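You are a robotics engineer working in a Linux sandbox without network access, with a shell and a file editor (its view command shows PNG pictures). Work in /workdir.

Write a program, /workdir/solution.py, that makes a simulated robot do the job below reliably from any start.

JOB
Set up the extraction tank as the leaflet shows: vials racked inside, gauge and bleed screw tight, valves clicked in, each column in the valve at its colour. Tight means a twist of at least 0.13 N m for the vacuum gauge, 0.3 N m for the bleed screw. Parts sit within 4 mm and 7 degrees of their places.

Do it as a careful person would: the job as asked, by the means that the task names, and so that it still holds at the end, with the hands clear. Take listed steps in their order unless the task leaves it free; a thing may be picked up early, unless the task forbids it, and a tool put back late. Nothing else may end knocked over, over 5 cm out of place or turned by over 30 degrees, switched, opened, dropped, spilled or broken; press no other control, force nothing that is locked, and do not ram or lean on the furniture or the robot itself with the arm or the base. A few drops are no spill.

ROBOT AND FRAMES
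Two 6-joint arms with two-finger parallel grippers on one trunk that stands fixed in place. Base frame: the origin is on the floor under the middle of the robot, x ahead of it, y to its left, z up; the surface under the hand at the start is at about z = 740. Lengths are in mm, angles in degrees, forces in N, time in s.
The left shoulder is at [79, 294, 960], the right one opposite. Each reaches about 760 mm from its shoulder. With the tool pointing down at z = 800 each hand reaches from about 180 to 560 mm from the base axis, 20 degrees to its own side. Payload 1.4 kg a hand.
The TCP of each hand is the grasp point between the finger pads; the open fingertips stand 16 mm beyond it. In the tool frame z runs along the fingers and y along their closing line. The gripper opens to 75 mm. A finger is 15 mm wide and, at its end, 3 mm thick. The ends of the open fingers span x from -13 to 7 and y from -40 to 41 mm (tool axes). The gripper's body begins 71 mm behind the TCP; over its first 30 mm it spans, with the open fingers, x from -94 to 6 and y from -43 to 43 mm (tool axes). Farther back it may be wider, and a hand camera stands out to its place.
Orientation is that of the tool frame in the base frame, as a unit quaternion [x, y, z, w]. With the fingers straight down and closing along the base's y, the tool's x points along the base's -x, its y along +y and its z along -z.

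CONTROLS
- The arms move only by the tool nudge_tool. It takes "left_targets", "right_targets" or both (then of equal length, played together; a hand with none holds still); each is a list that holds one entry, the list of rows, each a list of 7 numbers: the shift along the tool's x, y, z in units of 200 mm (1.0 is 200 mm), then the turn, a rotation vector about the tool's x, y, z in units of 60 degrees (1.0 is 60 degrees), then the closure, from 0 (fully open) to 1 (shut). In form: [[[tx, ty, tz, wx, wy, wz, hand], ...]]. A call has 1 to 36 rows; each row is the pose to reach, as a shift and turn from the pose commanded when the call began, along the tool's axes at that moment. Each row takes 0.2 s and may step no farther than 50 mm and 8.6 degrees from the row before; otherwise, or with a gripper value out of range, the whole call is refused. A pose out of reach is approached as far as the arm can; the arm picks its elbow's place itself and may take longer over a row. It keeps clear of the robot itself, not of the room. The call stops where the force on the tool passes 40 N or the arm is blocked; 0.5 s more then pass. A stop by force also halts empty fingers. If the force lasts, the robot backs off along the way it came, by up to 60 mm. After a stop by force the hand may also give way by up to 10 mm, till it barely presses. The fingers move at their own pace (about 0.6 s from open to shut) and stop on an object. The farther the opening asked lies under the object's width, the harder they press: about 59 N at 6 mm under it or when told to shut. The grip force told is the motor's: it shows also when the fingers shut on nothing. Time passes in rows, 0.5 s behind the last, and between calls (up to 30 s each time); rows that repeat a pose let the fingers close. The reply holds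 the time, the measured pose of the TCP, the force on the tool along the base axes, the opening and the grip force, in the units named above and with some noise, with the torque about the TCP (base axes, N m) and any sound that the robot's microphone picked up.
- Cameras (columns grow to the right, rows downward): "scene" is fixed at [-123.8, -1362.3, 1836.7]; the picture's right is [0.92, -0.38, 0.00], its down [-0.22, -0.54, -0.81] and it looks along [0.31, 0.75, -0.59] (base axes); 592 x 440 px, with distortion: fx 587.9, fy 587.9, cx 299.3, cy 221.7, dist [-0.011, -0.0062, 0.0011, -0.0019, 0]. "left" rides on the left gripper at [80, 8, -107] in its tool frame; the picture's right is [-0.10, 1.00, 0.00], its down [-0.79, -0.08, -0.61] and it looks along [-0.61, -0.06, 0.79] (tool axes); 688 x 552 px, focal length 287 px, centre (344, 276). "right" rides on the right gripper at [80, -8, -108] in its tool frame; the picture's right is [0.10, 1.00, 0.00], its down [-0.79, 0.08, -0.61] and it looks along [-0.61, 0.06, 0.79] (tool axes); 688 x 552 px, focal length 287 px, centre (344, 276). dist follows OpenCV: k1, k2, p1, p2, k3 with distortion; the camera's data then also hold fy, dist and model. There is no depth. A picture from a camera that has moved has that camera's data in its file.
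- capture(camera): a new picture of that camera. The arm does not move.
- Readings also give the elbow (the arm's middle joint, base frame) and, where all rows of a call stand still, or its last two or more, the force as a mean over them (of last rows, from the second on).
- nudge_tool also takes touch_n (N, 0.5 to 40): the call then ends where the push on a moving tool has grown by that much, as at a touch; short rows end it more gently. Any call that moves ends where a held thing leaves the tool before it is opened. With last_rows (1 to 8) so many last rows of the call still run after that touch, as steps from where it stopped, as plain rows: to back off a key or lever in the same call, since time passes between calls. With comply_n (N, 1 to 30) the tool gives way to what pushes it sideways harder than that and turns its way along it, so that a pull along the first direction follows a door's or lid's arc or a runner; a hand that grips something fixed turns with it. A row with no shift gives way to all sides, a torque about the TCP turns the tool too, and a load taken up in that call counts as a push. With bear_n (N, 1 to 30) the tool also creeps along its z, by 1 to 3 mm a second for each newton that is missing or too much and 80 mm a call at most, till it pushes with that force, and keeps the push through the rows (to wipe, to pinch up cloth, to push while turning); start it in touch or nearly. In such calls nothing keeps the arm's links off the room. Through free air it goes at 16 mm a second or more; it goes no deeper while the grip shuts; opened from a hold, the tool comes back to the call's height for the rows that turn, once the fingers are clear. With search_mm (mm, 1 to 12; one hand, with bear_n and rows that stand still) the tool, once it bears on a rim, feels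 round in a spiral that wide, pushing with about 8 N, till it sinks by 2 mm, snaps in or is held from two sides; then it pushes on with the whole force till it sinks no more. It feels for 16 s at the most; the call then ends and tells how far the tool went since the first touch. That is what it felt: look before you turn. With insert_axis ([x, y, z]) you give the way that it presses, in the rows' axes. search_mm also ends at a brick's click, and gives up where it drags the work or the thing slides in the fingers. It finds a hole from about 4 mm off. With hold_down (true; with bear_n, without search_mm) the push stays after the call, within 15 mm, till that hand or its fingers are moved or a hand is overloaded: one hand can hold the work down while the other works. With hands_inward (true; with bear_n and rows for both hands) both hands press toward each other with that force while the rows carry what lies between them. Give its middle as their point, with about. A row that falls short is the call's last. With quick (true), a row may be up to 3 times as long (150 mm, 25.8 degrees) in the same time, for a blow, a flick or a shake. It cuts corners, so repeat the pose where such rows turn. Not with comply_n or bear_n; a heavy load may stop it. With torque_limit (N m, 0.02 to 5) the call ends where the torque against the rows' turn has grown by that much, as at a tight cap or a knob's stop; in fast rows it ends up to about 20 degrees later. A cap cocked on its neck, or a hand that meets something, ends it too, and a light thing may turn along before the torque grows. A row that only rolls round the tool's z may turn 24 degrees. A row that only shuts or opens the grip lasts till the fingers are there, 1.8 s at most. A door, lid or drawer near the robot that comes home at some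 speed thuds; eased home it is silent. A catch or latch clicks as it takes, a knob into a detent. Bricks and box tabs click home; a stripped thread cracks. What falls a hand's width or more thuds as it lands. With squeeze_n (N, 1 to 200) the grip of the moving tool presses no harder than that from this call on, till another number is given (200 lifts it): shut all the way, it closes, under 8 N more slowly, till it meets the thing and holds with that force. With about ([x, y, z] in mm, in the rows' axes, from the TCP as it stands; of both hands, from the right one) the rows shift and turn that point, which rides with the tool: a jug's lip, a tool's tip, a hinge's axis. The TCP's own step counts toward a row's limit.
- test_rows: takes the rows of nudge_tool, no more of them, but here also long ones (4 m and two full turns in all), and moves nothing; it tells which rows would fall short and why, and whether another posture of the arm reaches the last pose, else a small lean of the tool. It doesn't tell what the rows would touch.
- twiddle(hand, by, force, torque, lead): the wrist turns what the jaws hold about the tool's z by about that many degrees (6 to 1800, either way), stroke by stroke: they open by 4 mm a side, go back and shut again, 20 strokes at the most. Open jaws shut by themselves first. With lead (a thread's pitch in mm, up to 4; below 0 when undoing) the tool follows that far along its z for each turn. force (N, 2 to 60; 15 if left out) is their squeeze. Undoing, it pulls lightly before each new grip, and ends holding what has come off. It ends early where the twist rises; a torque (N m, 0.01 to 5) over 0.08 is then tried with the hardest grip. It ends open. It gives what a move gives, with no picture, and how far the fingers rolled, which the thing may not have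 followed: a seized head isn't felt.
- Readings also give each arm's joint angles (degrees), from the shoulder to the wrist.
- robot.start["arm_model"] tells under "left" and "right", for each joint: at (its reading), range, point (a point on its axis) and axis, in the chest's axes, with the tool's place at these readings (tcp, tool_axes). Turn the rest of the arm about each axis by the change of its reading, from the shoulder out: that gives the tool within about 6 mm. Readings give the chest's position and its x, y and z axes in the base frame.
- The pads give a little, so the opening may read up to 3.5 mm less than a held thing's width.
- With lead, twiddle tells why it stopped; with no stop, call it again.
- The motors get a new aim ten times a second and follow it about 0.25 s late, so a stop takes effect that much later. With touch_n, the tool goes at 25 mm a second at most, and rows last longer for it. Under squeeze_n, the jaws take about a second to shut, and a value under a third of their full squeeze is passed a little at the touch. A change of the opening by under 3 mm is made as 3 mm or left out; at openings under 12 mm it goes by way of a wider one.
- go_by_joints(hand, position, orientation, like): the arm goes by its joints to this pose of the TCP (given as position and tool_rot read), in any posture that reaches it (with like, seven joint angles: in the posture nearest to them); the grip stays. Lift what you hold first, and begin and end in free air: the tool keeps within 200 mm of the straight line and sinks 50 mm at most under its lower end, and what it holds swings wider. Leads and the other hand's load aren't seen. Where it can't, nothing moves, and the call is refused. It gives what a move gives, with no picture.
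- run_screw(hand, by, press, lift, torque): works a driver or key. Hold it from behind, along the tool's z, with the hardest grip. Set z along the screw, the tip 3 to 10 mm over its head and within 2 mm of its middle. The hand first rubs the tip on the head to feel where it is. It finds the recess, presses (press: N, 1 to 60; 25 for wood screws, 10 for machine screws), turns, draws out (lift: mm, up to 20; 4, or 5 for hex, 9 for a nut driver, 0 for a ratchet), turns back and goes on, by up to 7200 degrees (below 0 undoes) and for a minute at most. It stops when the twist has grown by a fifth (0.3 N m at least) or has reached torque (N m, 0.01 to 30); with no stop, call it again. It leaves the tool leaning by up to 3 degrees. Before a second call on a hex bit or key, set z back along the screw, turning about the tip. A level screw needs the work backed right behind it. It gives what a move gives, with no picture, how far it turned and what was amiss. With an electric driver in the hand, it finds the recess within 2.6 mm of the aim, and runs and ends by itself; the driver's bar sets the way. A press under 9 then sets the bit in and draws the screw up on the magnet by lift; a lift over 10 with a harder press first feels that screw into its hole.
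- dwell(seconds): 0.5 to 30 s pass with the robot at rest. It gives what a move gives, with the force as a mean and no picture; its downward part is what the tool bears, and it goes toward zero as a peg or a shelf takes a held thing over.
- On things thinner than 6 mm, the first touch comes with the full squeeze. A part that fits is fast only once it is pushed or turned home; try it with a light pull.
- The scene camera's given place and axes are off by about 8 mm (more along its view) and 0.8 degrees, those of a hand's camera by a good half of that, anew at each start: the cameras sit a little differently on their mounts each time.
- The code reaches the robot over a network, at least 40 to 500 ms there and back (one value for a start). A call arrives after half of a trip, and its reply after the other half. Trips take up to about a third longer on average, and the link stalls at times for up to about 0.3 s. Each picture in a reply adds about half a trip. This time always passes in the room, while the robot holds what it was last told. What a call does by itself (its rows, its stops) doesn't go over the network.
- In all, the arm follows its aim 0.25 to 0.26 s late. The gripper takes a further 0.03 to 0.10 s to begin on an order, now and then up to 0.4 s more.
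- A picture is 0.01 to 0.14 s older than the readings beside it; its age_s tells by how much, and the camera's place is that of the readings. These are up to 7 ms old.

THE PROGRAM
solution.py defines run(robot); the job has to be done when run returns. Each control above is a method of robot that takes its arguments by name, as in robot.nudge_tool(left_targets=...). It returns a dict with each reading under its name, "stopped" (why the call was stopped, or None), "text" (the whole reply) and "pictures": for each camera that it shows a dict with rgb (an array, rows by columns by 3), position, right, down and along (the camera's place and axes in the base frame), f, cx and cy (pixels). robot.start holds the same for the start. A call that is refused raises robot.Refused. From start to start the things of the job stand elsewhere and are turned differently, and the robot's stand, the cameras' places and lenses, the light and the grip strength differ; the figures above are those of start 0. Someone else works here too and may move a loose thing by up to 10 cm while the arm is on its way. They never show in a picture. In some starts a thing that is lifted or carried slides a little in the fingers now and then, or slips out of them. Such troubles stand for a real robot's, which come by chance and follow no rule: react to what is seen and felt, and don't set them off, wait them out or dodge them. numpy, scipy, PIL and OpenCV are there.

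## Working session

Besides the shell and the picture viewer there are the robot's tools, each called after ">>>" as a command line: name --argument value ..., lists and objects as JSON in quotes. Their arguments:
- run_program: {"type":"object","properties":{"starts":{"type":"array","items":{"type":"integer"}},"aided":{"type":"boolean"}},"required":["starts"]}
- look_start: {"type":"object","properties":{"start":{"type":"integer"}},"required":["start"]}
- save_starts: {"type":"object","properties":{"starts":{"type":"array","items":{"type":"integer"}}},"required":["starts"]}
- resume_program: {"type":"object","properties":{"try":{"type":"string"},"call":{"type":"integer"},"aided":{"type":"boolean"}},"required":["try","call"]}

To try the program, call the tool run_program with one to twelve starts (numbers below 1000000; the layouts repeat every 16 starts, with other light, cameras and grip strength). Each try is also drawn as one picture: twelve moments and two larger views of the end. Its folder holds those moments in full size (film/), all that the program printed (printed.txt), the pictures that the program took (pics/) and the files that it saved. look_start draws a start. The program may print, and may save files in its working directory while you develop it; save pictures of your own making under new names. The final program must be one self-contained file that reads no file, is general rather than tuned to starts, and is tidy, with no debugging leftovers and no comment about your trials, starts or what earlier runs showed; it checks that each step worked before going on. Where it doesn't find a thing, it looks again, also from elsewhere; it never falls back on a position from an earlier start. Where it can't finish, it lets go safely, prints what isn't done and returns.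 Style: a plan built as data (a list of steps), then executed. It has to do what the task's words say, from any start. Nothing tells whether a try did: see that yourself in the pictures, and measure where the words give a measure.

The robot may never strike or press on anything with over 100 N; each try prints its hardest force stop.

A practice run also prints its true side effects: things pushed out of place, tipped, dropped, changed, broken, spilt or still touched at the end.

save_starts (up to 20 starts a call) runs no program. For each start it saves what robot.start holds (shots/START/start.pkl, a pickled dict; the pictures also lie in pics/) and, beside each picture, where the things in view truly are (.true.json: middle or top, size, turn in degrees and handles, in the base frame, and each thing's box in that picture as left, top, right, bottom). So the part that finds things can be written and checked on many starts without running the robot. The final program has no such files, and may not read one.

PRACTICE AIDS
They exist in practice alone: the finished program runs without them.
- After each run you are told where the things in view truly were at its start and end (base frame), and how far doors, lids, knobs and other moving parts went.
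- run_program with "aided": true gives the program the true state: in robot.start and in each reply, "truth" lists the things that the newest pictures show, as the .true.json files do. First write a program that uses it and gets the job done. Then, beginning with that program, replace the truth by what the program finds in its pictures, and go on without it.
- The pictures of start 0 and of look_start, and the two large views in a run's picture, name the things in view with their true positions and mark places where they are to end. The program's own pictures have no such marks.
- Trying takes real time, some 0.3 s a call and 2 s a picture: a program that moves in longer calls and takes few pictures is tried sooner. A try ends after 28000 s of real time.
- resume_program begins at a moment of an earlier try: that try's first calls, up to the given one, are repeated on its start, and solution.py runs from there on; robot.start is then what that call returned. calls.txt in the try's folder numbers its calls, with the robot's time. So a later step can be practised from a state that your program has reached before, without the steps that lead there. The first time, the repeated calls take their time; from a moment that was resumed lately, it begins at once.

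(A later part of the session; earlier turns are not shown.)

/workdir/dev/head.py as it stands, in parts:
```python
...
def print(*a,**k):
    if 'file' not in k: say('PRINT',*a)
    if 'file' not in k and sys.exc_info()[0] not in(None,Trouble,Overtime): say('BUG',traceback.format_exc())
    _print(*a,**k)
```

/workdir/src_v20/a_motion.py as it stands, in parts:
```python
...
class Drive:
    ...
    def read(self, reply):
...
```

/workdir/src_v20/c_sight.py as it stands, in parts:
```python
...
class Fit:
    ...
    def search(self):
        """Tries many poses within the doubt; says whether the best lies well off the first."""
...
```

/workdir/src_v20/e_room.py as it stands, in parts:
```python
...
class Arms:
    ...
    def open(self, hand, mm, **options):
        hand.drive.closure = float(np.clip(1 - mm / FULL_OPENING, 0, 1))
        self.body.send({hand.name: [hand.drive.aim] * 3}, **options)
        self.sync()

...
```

```bash
cd /workdir; cat src/a_motion.py
```

```text
import re
from collections import namedtuple
from functools import cached_property, lru_cache
from itertools import product

import cv2
import numpy as np
from scipy.spatial.transform import Rotation

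UP = np.array([0.0, 0.0, 1.0])
BENCH = 740.0
JOINTS = [0, 1, 3, 4, 5, 6]
SPRINGS = np.array([80.0, 80.0, 80.0, 10.0, 10.0, 10.0])     # N m per radian
DEAD_BAND = np.radians([0.43, 0.86, 0.6, 0.6, 0.4, 0.52])    # first guess, refined while moving
BACKLASH = np.radians([0.15, 0.06, 0.0, 0.05, 0.08, 0.06])
LINK_MASSES = [1.5, 1.0, 0.45, 0.4, 0.7]
FULL_OPENING = 75.0


class Trouble(Exception):
    """A step did not work as it should."""


# ---------------------------------------------------------------- geometry

def unit(v):
    v = np.asarray(v, float)
    return v / np.maximum(np.linalg.norm(v, axis=-1, keepdims=True), 1e-12)


def norm(v):
    return float(np.linalg.norm(v))


def cross(a, b):
    return np.array([a[1] * b[2] - a[2] * b[1], a[2] * b[0] - a[0] * b[2], a[0] * b[1] - a[1] * b[0]])


def angle_about(axis, a, b):
    """The turn in radians about a unit axis that takes a toward b."""
    return np.arctan2(axis @ cross(a, b), a @ b - (a @ axis) * (b @ axis))


def turn(v):
    return cv2.Rodrigues(np.asarray(v, float))[0]


def turn_of(R):
    return Rotation.from_matrix(R).as_rotvec()


def frame(p=(0, 0, 0), R=np.eye(3)):
    T = np.eye(4)
    T[:3, :3], T[:3, 3] = R, p
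    return T


def inverse(T):
    return frame(-T[:3, :3].T @ T[:3, 3], T[:3, :3].T)


def apply(T, points):
    return np.asarray(points, float) @ T[:3, :3].T + T[:3, 3]


def shifted(T, d):
    return frame(T[:3, 3] + d, T[:3, :3])


def blend(A, B, s):
    return frame(A[:3, 3] + s * (B[:3, 3] - A[:3, 3]),
                 turn(s * turn_of(B[:3, :3] @ A[:3, :3].T)) @ A[:3, :3])


def gap(A, B):
    """Distance in mm and angle in degrees between two frames."""
    return norm(A[:3, 3] - B[:3, 3]), np.degrees(norm(turn_of(A[:3, :3] @ B[:3, :3].T)))


def spin(degrees):
    return turn([0, 0, np.radians(degrees)])


def heading(v):
    return float(np.degrees(np.arctan2(v[1], v[0])))


def wrap(degrees, period=360.0):
    return (degrees + period / 2) % period - period / 2


def tool(p, yaw=0.0, pitch=0.0):
    """Tool frame that faces along yaw; pitch 0 points down, 90 points level. The pads stay upright."""
    return frame(p, spin(yaw) @ turn([0, -np.radians(pitch), 0]) @ np.diag([-1.0, 1.0, -1.0]))


# ---------------------------------------------------------------- arms

class Chain:
    """Kinematics of one arm."""

    def __init__(self, model, chest):
        self.at = np.radians(np.array(model["at"])[JOINTS])
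        self.low, self.high = np.radians(np.array(model["range"])[JOINTS]).T
        self.points = np.array(model["point"])[JOINTS] + chest
        self.axes = unit(np.array(model["axis"])[JOINTS])
        axes = Rotation.from_matrix(np.array(model["tool_axes"]).T).as_matrix()
        self.home = frame(np.array(model["tcp"]) + chest, axes)
        self.home_wrist = self.points[4] + self.axes[4] * (self.axes[4] @ (self.points[5] - self.points[4]))
        self.wrist = apply(inverse(self.home), self.home_wrist)
        self.low[2] = self.at[2] - angle_about(self.axes[1], *np.diff(self.points[1:4], axis=0))    # elbow straight

    def forward(self, q):
        """The tool frame, and a point on and the direction of each joint's axis."""
        R, t = np.eye(3), np.zeros(3)
        points, axes = np.empty((6, 3)), np.empty((6, 3))
        for j in range(6):
            points[j], axes[j] = R @ self.points[j] + t, R @ self.axes[j]
            R = R @ turn(self.axes[j] * (q[j] - self.at[j]))
            t = points[j] - R @ self.points[j]
        return frame(t, R) @ self.home, points, axes

    def jacobian(self, q):
        T, points, axes = self.forward(q)
        return np.vstack([np.cross(axes, T[:3, 3] - points).T, axes.T])

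    def solve(self, T):
        """Joint angles with the elbow up for a tool frame, whatever their ranges; None if it is too far."""
        (post, shoulder, elbow, knee), (pan, pitch, _, _, bend, roll) = self.points[:4], self.axes
        wrist = apply(T, self.wrist)
        first = angle_about(pan, self.home_wrist - post, wrist - post)
        back = turn(-first * pan)
        R, wrist = back @ T[:3, :3] @ self.home[:3, :3].T, post + back @ (wrist - post)
        fifth = np.arccos(np.clip(pitch @ R @ roll * np.sign(pitch @ cross(roll, bend)), -1, 1)) - self.at[4]
        total = angle_about(pitch, turn(fifth * bend) @ roll, R @ roll)
        sixth = angle_about(roll, pitch, (turn(total * pitch) @ turn(fifth * bend)).T @ R @ pitch)
        span = wrist - turn(total * pitch) @ (self.home_wrist - knee) - shoulder
        upper, lower = elbow - shoulder, knee - elbow
        cosine = (span @ span - upper @ upper - lower @ lower) / (2 * norm(upper) * norm(lower))
        if abs(cosine) > 1:
            return None
        third = np.arccos(cosine) + self.low[2] - self.at[2]
        second = angle_about(pitch, upper + turn(third * pitch) @ lower, span)
        return wrap(self.at + [first, second, third, total - second - third, fifth, sixth], 2 * np.pi)

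    def strength(self, q):
        """How many newtons the arm can bear down with before a joint yields too far."""
        return float((0.19 * SPRINGS / np.maximum(1e-3 * np.abs(self.jacobian(q)[2]), 1e-6)).min())

    def weight_torques(self, q):
        T, points, axes = self.forward(q)
        centres = np.array([(points[1] + points[2]) / 2, (points[2] + points[3]) / 2,
                            (points[3] + points[4]) / 2, points[4], points[5] + 30 * T[:3, 2]])
        moments = np.array(LINK_MASSES)[:, None] * centres
        torques = np.zeros(6)
        for j in range(1, 6):
            lever = moments[j - 1:].sum(0) - sum(LINK_MASSES[j - 1:]) * points[j]
            torques[j] = -9.81e-3 * (lever[1] * axes[j, 0] - lever[0] * axes[j, 1])
        return torques


class Drive:
    """Moves one arm by joint paths and makes up for its soft, sticky joints."""

    def __init__(self, name, start):
        self.name = name
        self.chain = Chain(start["arm_model"][name], np.array([0.0, 0.0, round(start["chest position"][2])]))
        self.closure = max(0.0, 1 - start[name + "_opening"] / FULL_OPENING)
        self.q = None
        self.read(start)
        self.lag = np.stack([np.zeros(6), DEAD_BAND], 1)          # per joint: bias and half dead band
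        self.lag_cov = np.array([np.diag([0.01 ** 2, (0.4 * w) ** 2]) for w in DEAD_BAND])
        self.anchor()

    def read(self, reply):
        name = self.name
        self.told = frame(reply[name + "_position"], Rotation.from_quat(reply[name + "_tool_rot"]).as_matrix())
        rough = np.radians(np.array(reply[name + "_joint angles"])[JOINTS])
        T = self.chain.forward(rough)[0]
        J = self.chain.jacobian(rough) * np.array([10, 10, 10, 1e3, 1e3, 1e3])[:, None]
        error = np.r_[10 * (self.told[:3, 3] - T[:3, 3]), 1e3 * turn_of(self.told[:3, :3] @ T[:3, :3].T)]
        self.motors = rough + np.linalg.solve(J.T @ J + 1e6 * np.eye(6), J.T @ error)
        self.trail(self.motors if self.q is None else self.q)
        self.opening = reply[name + "_opening"]
        self.grip_force = reply[name + "_grip_force"]
        self.force = np.array(reply[name + "_contact_force"])
        self.torque = np.array(reply[name + "_ft_torque"])

    def trail(self, before):
        """The joints stay where they were before, as far as the gears' backlash lets them."""
        self.q = np.clip(before, self.motors - BACKLASH, self.motors + BACKLASH)

    def anchor(self):
        """Takes the command to be where the arm is, after a call that moved it by itself."""
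        self.aim = self.motors.copy()
        self.way = np.zeros(6)
        self.lag[:, 0] = 0
        self.unsettle(0.015)

    def unsettle(self, radians):
        self.lag_cov[:, 0, 0] += radians ** 2

    def aims(self, path, wrench=None):
        """Commanded joint angles that make the arm follow a path while it pushes with a wrench."""
        out, way, mark = [], self.way.copy(), self.q.copy()
        for k, q in enumerate(path):
            moving = np.abs(q - mark) > np.radians(0.04)
            way[moving] = np.sign(q - mark)[moving]
            mark[moving] = q[moving]
            aim = q + self.lag[:, 0] + self.lag[:, 1] * way
            if wrench is not None:
                aim = aim + self.chain.jacobian(q).T @ (wrench[k] * [1e-3, 1e-3, 1e-3, 1, 1, 1]) / SPRINGS
            out.append(np.clip(aim, self.chain.low + 0.004, self.chain.high - 0.004))
        return out, way

    def learn(self, before):
        """Updates the friction model from where a move through free air has ended."""
        travel = np.abs(self.q - before).max()
        for j in range(6):
            P = self.lag_cov[j] + np.diag([(0.0012 + 0.012 * min(travel, 1.0)) ** 2, 0.0003 ** 2])
            h = np.array([1.0, self.way[j]])
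            gain = P @ h / (h @ P @ h + 0.0006 ** 2)
            self.lag[j] += gain * (self.aim[j] - self.q[j] - h @ self.lag[j])
            self.lag[j, 1] = np.clip(self.lag[j, 1], 0.2 * DEAD_BAND[j], 2.5 * DEAD_BAND[j])
            self.lag_cov[j] = P - np.outer(gain, h @ P)

    def fits_rows(self, a, b, count):
        """Whether a number of rows will do to get from one commanded posture to another."""
        frames = [self.chain.forward(a + (b - a) * k / count)[0] for k in range(count + 1)]
        return all(mm < 44 and degrees < 7.6 for mm, degrees in map(gap, frames, frames[1:]))

    def batch(self, aims):
        """How many of some commanded postures fit into one call, whose turn has to stay under half a circle."""
        turns = 60 * np.array(self.rows(aims[:36]))[:, 3:6]
        steps = np.linalg.norm(np.diff(turns, axis=0, prepend=0), axis=1)
        return int(np.argmax(np.r_[(np.linalg.norm(turns, axis=1) > 150) | (steps > 8.4), True]))

    def rows(self, aims):
        origin = inverse(self.chain.forward(self.aim)[0])
        frames = [origin @ self.chain.forward(aim)[0] for aim in aims]
        return [[float(v) for v in np.r_[T[:3, 3] / 200, np.degrees(turn_of(T[:3, :3])) / 60, self.closure]] for T in frames]


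class Body:
    """Both arms, and the calls that move them."""

    def __init__(self, robot):
        self.robot = robot
        self.drives = {name: Drive(name, robot.start) for name in ("left", "right")}
        self.snaps = 0                            # how often something has been heard to snap in
        self.stop = ""                            # why the last call was stopped
        self.clock = 0.0

    def take(self, reply):
        for drive in self.drives.values():
            drive.read(reply)
        self.stop, self.clock = reply["stopped"] or "", reply["clock"]
        self.snaps += any(line.startswith("heard") and ("snap" in line or "click" in line) for line in reply["text"].splitlines())
        return reply

    def readings(self):
        return {name: (drive.q, drive.opening) for name, drive in self.drives.items()}

    def send(self, aims, **options):
        """Plays commanded joint paths of equal length; says whether they ran to their end."""
        drives = [self.drives[name] for name in aims]
        rows = {drive.name: [] for drive in drives}
        last = {drive.name: drive.aim for drive in drives}
        for k in range(len(aims[drives[0].name])):
            parts = next(n for n in range(1, 999) if all(d.fits_rows(last[d.name], aims[d.name][k], n) for d in drives))
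            for name in rows:
                rows[name] += [last[name] + (aims[name][k] - last[name]) * (i + 1) / parts for i in range(parts)]
                last[name] = aims[name][k]
        while rows[drives[0].name]:
            count = min(drive.batch(rows[drive.name]) for drive in drives)
            targets = {drive.name + "_targets": [drive.rows(rows[drive.name][:count])] for drive in drives}
            reply = self.take(self.robot.nudge_tool(**targets, **options))
            short = re.search(r"out of reach.*?row (\d+)", reply["text"])
            for drive in drives:
                drive.aim = rows[drive.name][(int(short[1]) if short else count) - 1]
                del rows[drive.name][:count]
                if reply["stopped"]:
                    drive.anchor()
                elif short:
                    drive.unsettle(0.01)
            if reply["stopped"] or short:
                return False
        return True

    def follow(self, paths, wrenches=None, slop=np.inf, **options):
        """Moves along joint paths, one per arm; a miss of under slop mm is put down to the joints' friction."""
        count = max(len(path) for path in paths.values())
        aims, before = {}, {}
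        for name, path in paths.items():
            drive = self.drives[name]
            before[name] = drive.q
            aims[name], drive.way = drive.aims(path, (wrenches or {}).get(name))
            aims[name] += [aims[name][-1]] * (count - len(path))
        done = self.send(aims, **options)
        for name, path in paths.items() if done else ():
            drive, came = self.drives[name], before[name].copy()
            for q in path:
                came = np.where(np.abs(q - path[-1]) > np.radians(1), q, came)
            drive.trail(came)
            if gap(drive.told, drive.chain.forward(path[-1])[0])[0] < slop:
                drive.learn(before[name])
        return done
```

```bash
cd /workdir; cat src/b_shapes.py; python -m pyflakes --version 2>&1 | head -1
```

```text
# ---------------------------------------------------------------- shapes

# Colours of upward faces, as multiples of the bench's colour.
TONES = {
    "black": (0.39, 0.4, 0.42), "hole": (0.18, 0.18, 0.18), "white": (1.45, 1.45, 1.47), "grey": (1.22, 1.25, 1.28),
    "floor": (1.06, 1.14, 1.13), "slate": (0.72, 0.78, 0.88), "teal": (0.53, 0.8, 0.95), "brown": (0.64, 0.42, 0.33),
    "pit": (0.33, 0.5, 0.6), "brass": (1.2, 0.93, 0.3), "red": (1.21, 0.47, 0.45), "yellow": (1.41, 1.18, 0.39), "green": (0.44, 0.96, 0.57),
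    "blue": (0.43, 0.7, 1.33), "purple": (0.81, 0.53, 1.1), "glass": None,
}
COLOURS = ["red", "yellow", "green", "blue", "purple"]
PITCH = 34.0                                      # between ports, and between the rack's holes
SLOTS = [PITCH * (k - 2) for k in range(5)]
STORES = [48.0 * (k - 2) for k in range(5)]       # holes of the strips that the small parts come in
STUD = 111.6
FACES = [(0, 1, 2), (4, 5, 6), (0, 1, 4), (2, 3, 6), (0, 2, 4), (1, 3, 5)]
SEAMS = [(a, a | bit) for a in range(8) for bit in (1, 2, 4) if not a & bit]


def brick(x, y, z, tone):
    """A box; a single number stands for a half width."""
    x, y = [(-v, v) if np.isscalar(v) else v for v in (x, y)]
    return np.array([[a, b, c] for a in x for b in y for c in z], float), tone


def rod(radius, z, tone, x=0.0):
    return np.array([x, 0.0, radius, *z]), tone


def walls(x, y, thickness, z, tone):
    return [brick(x, sorted((s * y, s * (y - thickness))), z, tone) for s in (-1, 1)] + \
           [brick(sorted((s * x, s * (x - thickness))), y - thickness, z, tone) for s in (-1, 1)]


def spaced(a, b, step):
    count = max(1, int(round(norm(b - a) / step)))
    return a + (b - a) * ((np.arange(count) + 0.5) / count)[:, None]


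class Shape:
    """A rigid thing made of six-sided bricks and of rods along its z."""

    def __init__(self, *solids, shaded_to=-np.inf):
        self.shaded_to = shaded_to                # edges under this height are lost in the thing's own shadow
        bricks = [(data, tone) for data, tone in solids if data.ndim == 2]
        rods = [(data, tone) for data, tone in solids if data.ndim == 1]
        self.corners = np.array([data for data, _ in bricks]).reshape(-1, 8, 3)
        self.rods = np.array([data for data, _ in rods]).reshape(-1, 5)
        self.opaque = np.array([TONES[tone] is not None for _, tone in bricks], bool)
        self.tones = np.array([TONES[tone] for _, tone in bricks + rods if TONES[tone]])
        a, b, c = (self.corners[:, list(k)] for k in zip(*FACES))
        normals = unit(np.cross(b - a, c - a))
        normals *= np.sign(((a - self.corners.mean(1, keepdims=True)) * normals).sum(2, keepdims=True))
        self.normals, self.offsets = normals, (normals * a).sum(2)
        ends = [self.rods[:, [0, 1, k]] + self.rods[:, [2]] * [x, y, 0]
                for k in (3, 4) for x, y in ((1, 0), (-1, 0), (0, 1), (0, -1))]
        self.extremes = np.vstack([self.corners.reshape(-1, 3)] + ends)
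        self.centre = (self.extremes.min(0) + self.extremes.max(0)) / 2
        self.half = self.extremes.max(0) - self.centre
        self.radius = np.linalg.norm(self.extremes - self.centre, axis=1).max()

    def cast(self, eye, rays):
        """For each unit ray from the eye: how far it goes, and the tone and the normal of what it hits."""
        reach, normals = [], []
        if self.opaque.any():
            faces = self.normals[self.opaque]
            slope = (rays @ faces.reshape(-1, 3).T).reshape(len(rays), -1, 6)
            t = (self.offsets[self.opaque] - faces @ eye) / np.where(np.abs(slope) < 1e-9, 1e-9, slope)
            entering = np.where(slope < 0, t, -np.inf)
            near = entering.max(2)
            reach.append(np.where((near > 0) & (near < np.where(slope >= 0, t, np.inf).min(2)), near, np.inf))
            normals.append(faces[np.arange(len(faces)), entering.argmax(2)])
        if len(self.rods):
            start, flat = eye[:2] - self.rods[:, :2], rays[:, :2]
            a, b = (flat ** 2).sum(1, keepdims=True) + 1e-12, flat @ start.T
            square = b ** 2 - a * ((start ** 2).sum(1) - self.rods[:, 2] ** 2)
            root = np.sqrt(np.maximum(square, 0))
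            caps = (self.rods[:, 3:] - eye[2]) / np.where(np.abs(rays[:, 2]) < 1e-9, 1e-9, rays[:, 2])[:, None, None]
            side = (-b - root) / a
            near, far = np.maximum(side, caps.min(2)), np.minimum((-b + root) / a, caps.max(2))
            reach.append(np.where((square > 0) & (near > 0) & (near < far), near, np.inf))
            radial = np.dstack([(start + side[..., None] * flat[:, None]) / self.rods[:, 2:3], np.zeros_like(side)])
            normals.append(np.where((side < near)[..., None], -np.sign(rays[:, 2])[:, None, None] * UP, radial))
        reach = np.hstack(reach)
        rows, first = np.arange(len(rays)), reach.argmin(1)
        return reach[rows, first], self.tones[first], np.concatenate(normals, 1)[rows, first]

    def edges(self, eye, step):
        """Points and directions of the edges and outlines that may show from the eye."""
        points, directions = [], []
        for corners, normals, offsets in zip(*(a[self.opaque] for a in (self.corners, self.normals, self.offsets))):
            facing = np.abs(corners @ normals.T - offsets)[:, normals @ eye > offsets] < 1e-3
            flat = abs(corners[1, 2] - corners[0, 2]) < 0.2
            for a, b in SEAMS:
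                if (facing[a] & facing[b]).any() and (a & b & 1 or not flat):
                    points.append(spaced(corners[a], corners[b], step))
                    directions.append(np.tile(unit(corners[b] - corners[a]), (len(points[-1]), 1)))
        for x, y, radius, low, high in self.rods:
            angles = np.linspace(0, 2 * np.pi, max(8, int(2 * np.pi * radius / step)), endpoint=False)
            ring = np.c_[np.cos(angles), np.sin(angles), 0 * angles]
            for z in ([high] if high - low < 0.2 else [low, high]):
                points.append([x, y, z] + radius * ring)
                directions.append(np.cross(UP, ring))
            away = eye[:2] - [x, y]
            if high - low > 1 and norm(away) > radius:
                for sign in (-1, 1):
                    angle = np.arctan2(away[1], away[0]) + sign * np.arccos(radius / norm(away))
                    foot = np.array([x + radius * np.cos(angle), y + radius * np.sin(angle), low])
                    points.append(spaced(foot, foot + (high - low) * UP, step))
                    directions.append(np.tile(UP, (len(points[-1]), 1)))
        points, directions = np.vstack(points), np.vstack(directions)
        return points[points[:, 2] > self.shaded_to], directions[points[:, 2] > self.shaded_to]

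    @cached_property
    def cloud(self):
        """Points on the surface, a few millimetres apart."""
        points = []
        for corners in self.corners:
            for a, b, c in FACES:
                u, v = corners[b] - corners[a], corners[c] - corners[a]
                s, t = (w.reshape(-1, 1) for w in np.meshgrid(*(np.linspace(0, 1, int(norm(w) / 8) + 2) for w in (u, v))))
                points.append(corners[a] + s * u + t * v + s * t * (corners[b | c] - corners[b] - v))
        for x, y, radius, low, high in self.rods:
            s, t = np.meshgrid(np.linspace(0, 2 * np.pi, int(0.8 * radius) + 6, endpoint=False),
                               np.linspace(low, high, int((high - low) / 8) + 2))
            points.append(np.c_[x + radius * np.cos(s.ravel()), y + radius * np.sin(s.ravel()), t.ravel()])
        points = np.vstack(points)
        return points[np.unique(np.round(points / 1.5), axis=0, return_index=True)[1]]

    def distance(self, points):
        """How far each point is from the shape at least; below zero inside."""
        x, y, z = points = np.ascontiguousarray(points.T)
        across, along, radius, low, high = self.rods.T[..., None]
        bricks = (self.normals @ points - self.offsets[..., None]).max(1, initial=-np.inf)
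        rods = np.maximum(np.sqrt((x - across) ** 2 + (y - along) ** 2) - radius, np.maximum(low - z, z - high))
        return np.vstack([bricks, rods]).min(0)


def decal(z):
    return z, z + 0.1


SHAPES = {
    "tank": Shape(brick(142, 50, (0, 7), "black"), brick(130.2, 39, (7, 12.7), "floor"),
                  *walls(130, 39, 7, (12.7, 92), "glass"), *walls(130.4, 39.2, 7.5, (92, 92.7), "black")),
    "rack": Shape(brick(121, 30, (0, 2.8), "teal"), brick(99.8, 14, (2.8, 9.2), "teal"), brick(99.8, 14, (32, 51.7), "teal"),
                  *[brick(sorted((92.4 * s, 99.8 * s)), 14, (9.2, 32), "teal") for s in (-1, 1)],
                  *[brick(sorted((92.4 * s, 99.8 * s)), 9.6, (51.7, 69.3), "teal") for s in (-1, 1)],
                  *[rod(8.3, decal(51.7), "pit", x) for x in SLOTS]),
    "lid": Shape(brick(122, 31, (0, 6), "black"), brick(130, 39, (6, 11.9), "grey"), brick(126, 15.1, (11.9, 25.6), "grey"),
                 *[brick((x - 12, x + 12), y, decal(11.9), colour)
                   for x, colour in zip(SLOTS, COLOURS) for y in ((-35, -19), (19, 35))],
                 *[rod(3.3, decal(25.6), "hole", x) for x in SLOTS],
                 *[rod(4.8, (25.6, 37), "grey", x) for x in (-STUD, STUD)], shaded_to=10),
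    "strip": Shape(brick(117.8, 16, (0, 14), "slate"), *[rod(3.8, decal(14), "hole", x) for x in STORES]),
    "tray": Shape(brick(117.8, 19, (0, 24.3), "slate")),
    "vial": Shape(rod(7.4, (0, 66), "brown"), rod(6.3, decal(66), "hole")),
    "gauge": Shape(rod(9.3, (0, 14.5), "brass"), rod(20, (14.5, 33), "black"), rod(18.2, decal(33), "white")),
    "screw": Shape(rod(9.1, (0, 13.3), "brass"), rod(13, (13.3, 26), "brass")),
    "valve": Shape(rod(3.1, (0, 10), "white"), rod(5.6, (10, 18), "black"), rod(7.2, (18, 32), "black"),
                   rod(3.8, decal(32), "hole")),
    **{colour: Shape(rod(3, (0, 10), "white"), rod(7.4, (10, 23), "white"), rod(7.4, (23, 54.5), colour),
                     rod(7.4, (54.5, 67.7), "white"), rod(9.6, (67.7, 70), "white")) for colour in COLOURS},
}

TRUNK = Shape(brick((-65, 158), 428, (780, 855), "black"), brick((-70, 10), 40, (855, 1500), "black"),
              *[brick((0, 120), (y - 55, y + 55), (855, 1030), "black") for y in (-300, 300)])

# Cuts through a finger along the tool's z: z, front x, back x, thickness.
FINGER = np.array([[16, 4, -3, 2], [13, 6.5, -6.3, 2.5], [6, 6.5, -12.5, 3.7], [-2, 6.5, -19.1, 5.2],
                   [-12, 6.5, -25.3, 6.8], [-27, 6.5, -34.8, 12.9], [-42, 6.5, -45, 19.3], [-71, 6.5, -94, 24]])


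@lru_cache(maxsize=None)
def gripper(opening, side, seen=False):
    """The hand in its tool frame; side is 1 for the left hand and -1 for the right.

    The fingers' backs are seen to be hollow, but take up room as if they were straight."""
    cuts = FINGER.copy()
    if not seen:
        cuts[1:, 2] = np.interp(-FINGER[1:, 0], -FINGER[[1, -1], 0], FINGER[[1, -1], 2])
    fingers = [(np.array([[cut[1 + a], sign * (opening / 2 + b * cut[3]), cut[0]]
                          for a in (0, 1) for b in (0, 1) for cut in pair]), "black")
               for sign in (-1, 1) for pair in zip(cuts, cuts[1:])]
    camera = apply(frame([80, 8 * side, -107.5], turn([0, np.radians(-37.7), 0])), brick((-42, 8), 15, (-27, 3), "glass")[0])
    return Shape(*fingers, brick((-94, 7), max(43, opening / 2 + 22), (-101, -71), "black"),
                 brick((-80, 2), opening / 2 + 1, (-71, -62), "black"),
                 rod(33, (-215, -101), "black", -44), (camera, "glass"), brick((-15, 70), 12, (-143, -120), "glass"))
python3.13: No module named pyflakes
```

```bash
cd /workdir; cat src/i_job.py
```

```text
# ---------------------------------------------------------------- the job

HANDY = 400                                       # where the tank is best worked on, ahead of the robot
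NEAREST = 222                                     # any nearer, and the robot's body hinders the hands at the rack or the lid


class Job:
    """The steps of the leaflet. Each one looks at what is done already, so it can be run again."""

    def __init__(self, robot):
        self.body = Body(robot)
        self.belief = Belief(self.body, robot.start["pictures"])
        self.arms = Arms(self.body, self.belief)
        self.eyes = Eyes(self.body, self.belief, self.arms)
        self.hands = Hands(self.body, self.belief, self.arms, self.eyes)
        self.parts = self.eyes.parts
        self.tank, self.rack, self.lid = (self.parts[kind][0] for kind in ("tank", "rack", "lid"))

    def survey(self):
        if self.belief.edge is None:
            self.eyes.survey()
        for thing in (self.tank, self.rack):
            self.eyes.review(thing)

    def berth(self, thing, wanted, sliding, stuck):
        """The frame nearest to a wanted x that a long thing can take, and the small parts that are in its way."""
        start, others = thing.pose(), [other for other in self.belief.known() if other.parent is None and other is not thing]
        outline = Shape(brick(thing.shape.half[0], thing.shape.half[1], (-10, 200), "black"))
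        clouds = [apply(other.pose(), other.shape.cloud) for other in others]
        fixed = np.array([other.big or other in stuck for other in others])
        R = spin(90 * np.sign(start[1, 0]))
        best = abs(start[0, 3] - wanted) - 8, start, []
        for aside in range(-40, 41, 5):
            for x in np.linspace(wanted, start[0, 3], int(abs(start[0, 3] - wanted) / 3) + 1):
                if abs(x - wanted) > best[0]:
                    break
                goal = frame([x, start[1, 3] + aside, BENCH], R)
                way = [inverse(blend(start, goal, s)) for s in (np.linspace(0.3, 1, 4) if sliding else [1])]
                touched = np.array([min(outline.distance(apply(T, cloud)).min() for T in way) for cloud in clouds]) < 6 + 2 * sliding
                if not (touched & fixed).any():
                    cost = abs(x - wanted) + 0.15 * abs(aside) + 15 * touched.sum()
                    if cost < best[0]:
                        best = cost, goal, [other for other, hit in zip(others, touched) if hit]
                    break
        return best[1:]

    def lane(self, places):
        return np.abs(places[:, 1] - self.tank.middle()[1]) < 200

    def draw_tank(self, farthest):
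        """Makes room in front of the tank and slides it toward the robot; the foremost part gives way only for a farthest x."""
        self.eyes.review(self.tank)
        row = [thing for thing in (self.rack, self.lid) if thing.parent is None and thing.middle()[0] < self.tank.middle()[0]]
        row = sorted(row, key=lambda thing: thing.middle()[0]) + [self.tank]
        gaps = [a.shape.half[1] + b.shape.half[1] + 10 for a, b in zip(row, row[1:])]
        wanted = np.clip(row[0].middle()[0] + sum(gaps) if gaps else HANDY, HANDY, farthest)
        if self.tank.pose()[0, 3] < wanted + 20:
            return
        stuck = []
        for k, thing in enumerate(row):
            for _ in range(7):
                self.eyes.review(thing)
                now, front = thing.pose()[0, 3], self.belief.edge + 0.55 * thing.shape.half[1]
                goal, in_the_way = self.berth(thing, max(min(now, wanted - sum(gaps[k:])), front, NEAREST), thing is self.tank, stuck)
                if abs(now - goal[0, 3]) < 10:
                    break
                if in_the_way:
                    stuck += [other for other in in_the_way
                              if not (self.lane(other.middle()[None])[0] and self.hands.put_aside(other, self.lane, self.port(0)))]
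                elif thing is self.tank:
                    self.hands.draw(thing, goal)
                else:
                    self.hands.move(thing, Seat(None, goal, 8))

    def in_tank(self, thing, height, depth, slack):
        """Sees to it that the rack or the lid is in the tank, whichever way round it lies now."""
        self.eyes.review(thing)
        flipped = thing.pose()[:3, 0] @ self.tank.pose()[:3, 0] < 0
        self.hands.bring(thing, Seat(self.tank, frame([0, 0, height], spin(180 * flipped)), depth, slack))

    def from_left(self, k):
        """The number of the port that is the kth from the robot's left."""
        return k if self.lid.pose()[1, 0] < 0 else len(SLOTS) - 1 - k

    def port(self, k):
        return Seat(self.lid, frame([SLOTS[self.from_left(k)], 0, 15.6]), 10, 8.8, "snap")

    def bring_one(self, kind, seat):
        """Sees to it that one of several like things is in a seat, taking the handiest that can be got."""
        def bother(thing):
            if thing.lost:
                return np.inf
            if thing.fast or thing.parent is seat.host:
                return 0
            return thing.middle()[0] + 300 * (thing.pose()[2, 2] < 0.9) + 100 * len(thing.failed)

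        free = [thing for thing in self.parts[kind] if thing.goal is None or gap(thing.goal.frame, seat.frame)[0] < 1]
        for thing in free:
            thing.goal = None
        *first, last = sorted(free, key=bother)[:2]
        for thing in first:
            try:
                return self.hands.bring(thing, seat)
            except Trouble as trouble:
                if thing.parent is seat.host:
                    raise
                print("Taking another %s, since %s." % (kind, trouble))
                thing.goal = None
                self.hands.recover()
        self.hands.bring(last, seat)

    def set_rack(self):
        self.in_tank(self.rack, 13.5, 80, 5.5)

    def rack_vial(self, k):
        self.bring_one("vial", Seat(self.rack, frame([SLOTS[k], 0, 5]), 46.7, 4))

    def set_lid(self):
        self.in_tank(self.lid, 88.5, 6, 3.3)

    def screw_on(self, kind, x, slack):
        thing, seat = self.parts[kind][0], Seat(self.lid, frame([x, 0, 26]), 11, slack, "thread")
        self.set_lid()
        self.hands.bring(thing, seat)
        self.hands.tighten(thing, seat)

    def click_valve(self, k):
        self.set_lid()
        self.bring_one("valve", self.port(k))

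    def set_column(self, k):
        """The row is filled from its far end, so that no column is carried over another or hidden by it."""
        self.set_lid()
        k = self.from_left(len(SLOTS) - 1 - k)
        self.hands.bring(self.parts[COLOURS[k]][0], Seat(self.lid, frame([SLOTS[k], 0, 38.6]), 9, 4.5))

    def inspect(self, *kinds):
        """Looks the tank over from several sides, and puts right what isn't in its place."""
        for _ in range(3):
            place = apply(self.tank.pose(), 100 * UP)
            views = self.eyes.circle(self.eyes.nearest_hand(place), self.tank, place)
            sights = self.eyes.sights(views)
            amiss = [thing for kind in kinds for thing in self.parts[kind]
                     if not (is_seated(thing, thing.goal) and is_shown(thing, sights)) or self.eyes.slide(views, thing)]
            for thing in amiss:
                self.eyes.relocate(thing)
            amiss = [thing for thing in amiss if not is_seated(thing, thing.goal)]
            if not amiss:
                return
            for thing in amiss:
                self.hands.bring(thing, thing.goal)
        raise Trouble("the %s doesn't stay in its place" % amiss[0].name)

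    def stand_clear(self):
        self.hands.recover()
        for hand in self.belief.hands.values():
            self.arms.park(hand)


PLAN = [
    ("finding the parts", Job.survey),
    ("drawing the tank within reach", Job.draw_tank, 470),
    ("the rack in the tank", Job.set_rack),
    ("drawing the tank nearer", Job.draw_tank, HANDY),
    *[("vial %d in the rack" % (k + 1), Job.rack_vial, k) for k in range(5)],
    ("checking the vials", Job.inspect, "rack", "vial"),
    ("the lid on the tank", Job.set_lid),
    ("the vacuum gauge screwed tight", Job.screw_on, "gauge", -STUD, 7),
    ("the bleed screw screwed tight", Job.screw_on, "screw", STUD, 11),
    *[("valve %d clicked in" % (k + 1), Job.click_valve, k) for k in range(5)],
    *[("column %d in its valve" % (k + 1), Job.set_column, k) for k in range(5)],
    ("checking the lid and the columns", Job.inspect, "lid", *COLOURS),
]


def perform(job, words, action, *arguments):
    """Runs a step, up to three times, whatever goes wrong in it; says whether it has worked."""
    for _ in range(3):
        try:
            job.hands.recover()
            action(job, *arguments)
            return True
        except Exception as trouble:
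            print("Trouble with %s: %s." % (words, trouble))
    return False


def run(robot):
    job = Job(robot)
    done = next((k for k, step in enumerate(PLAN) if not perform(job, *step)), len(PLAN))
    perform(job, "standing clear", Job.stand_clear)
    if done < len(PLAN):
        print("Not done: %s." % "; ".join(step[0] for step in PLAN[done:]))
    else:
        print("The tank is set up.")
```

```bash
cd /workdir; cat > /tmp/unused.py <<'E'
import ast,re,glob,collections
src=''.join(open(f).read() for f in sorted(glob.glob('/workdir/src/*.py')))
t=ast.parse(src)
defs=collections.Counter(); uses=collections.Counter()
for n in ast.walk(t):
    if isinstance(n,(ast.FunctionDef,ast.ClassDef)): defs[n.name]+=1
    elif isinstance(n,ast.Name):
        (defs if isinstance(n.ctx,ast.Store) else uses)[n.id]+=1
    elif isinstance(n,ast.Attribute):
        (defs if isinstance(n.ctx,ast.Store) else uses)[n.attr]+=1
    elif isinstance(n,ast.alias): defs[(n.asname or n.name).split('.')[0]]+=1
    elif isinstance(n,ast.Constant) and isinstance(n.value,str): uses[n.value]+=1
print([d for d in defs if not uses[d]])
# unused args / locals
for f in ast.walk(t):
    if isinstance(f,ast.FunctionDef):
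        loads={n.id for n in ast.walk(f) if isinstance(n,ast.Name) and isinstance(n.ctx,ast.Load)}
        st={n.id for n in ast.walk(f) if isinstance(n,ast.Name) and isinstance(n.ctx,ast.Store)}|{a.arg for a in f.args.args}
        un=[s for s in st-loads if s not in('_','self')]
        if un: print(f.name,un)
print(max(len(l) for l in src.splitlines()))
for i,l in enumerate(src.splitlines()):
    if re.search(r'\b(print|open|truth|debug|trial|run \d|start \d|layout)\b',l): print(i,l.strip()[:150])
E
python /tmp/unused.py
```

```text
['run', '__init__', '__call__', '_', 'grip_force']
shut ['thing']
142
996 """Fits the outline of a hand's own open fingers, which tells how its camera is mounted."""
1420 def open(self, hand, mm, **options):
1655 """Pictures of a thing, or of a place on it, from the three sides with the nearest and most open view."""
2206 """Brings the open fingers round a thing; gives their stance, or None if it has been moved."""
2240 self.arms.open(hand, 0, squeeze_n=squeeze)
2242 self.arms.open(hand, 0)
2269 self.arms.open(hand, opening)
2495 print("Trying again, since %s." % trouble)
2520 print("Leaving the %s where it is, since %s." % (thing.name, trouble))
2535 print("Letting go, since %s." % trouble)
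2628 self.arms.open(hand, stance.opening)
2679 self.arms.open(hand, 0, squeeze_n=FULL_SQUEEZE)
2699 self.arms.open(hand, 26)
2811 print("Taking another %s, since %s." % (kind, trouble))
2888 print("Trouble with %s: %s." % (words, trouble))
2897 print("Not done: %s." % "; ".join(step[0] for step in PLAN[done:]))
2899 print("The tank is set up.")
```

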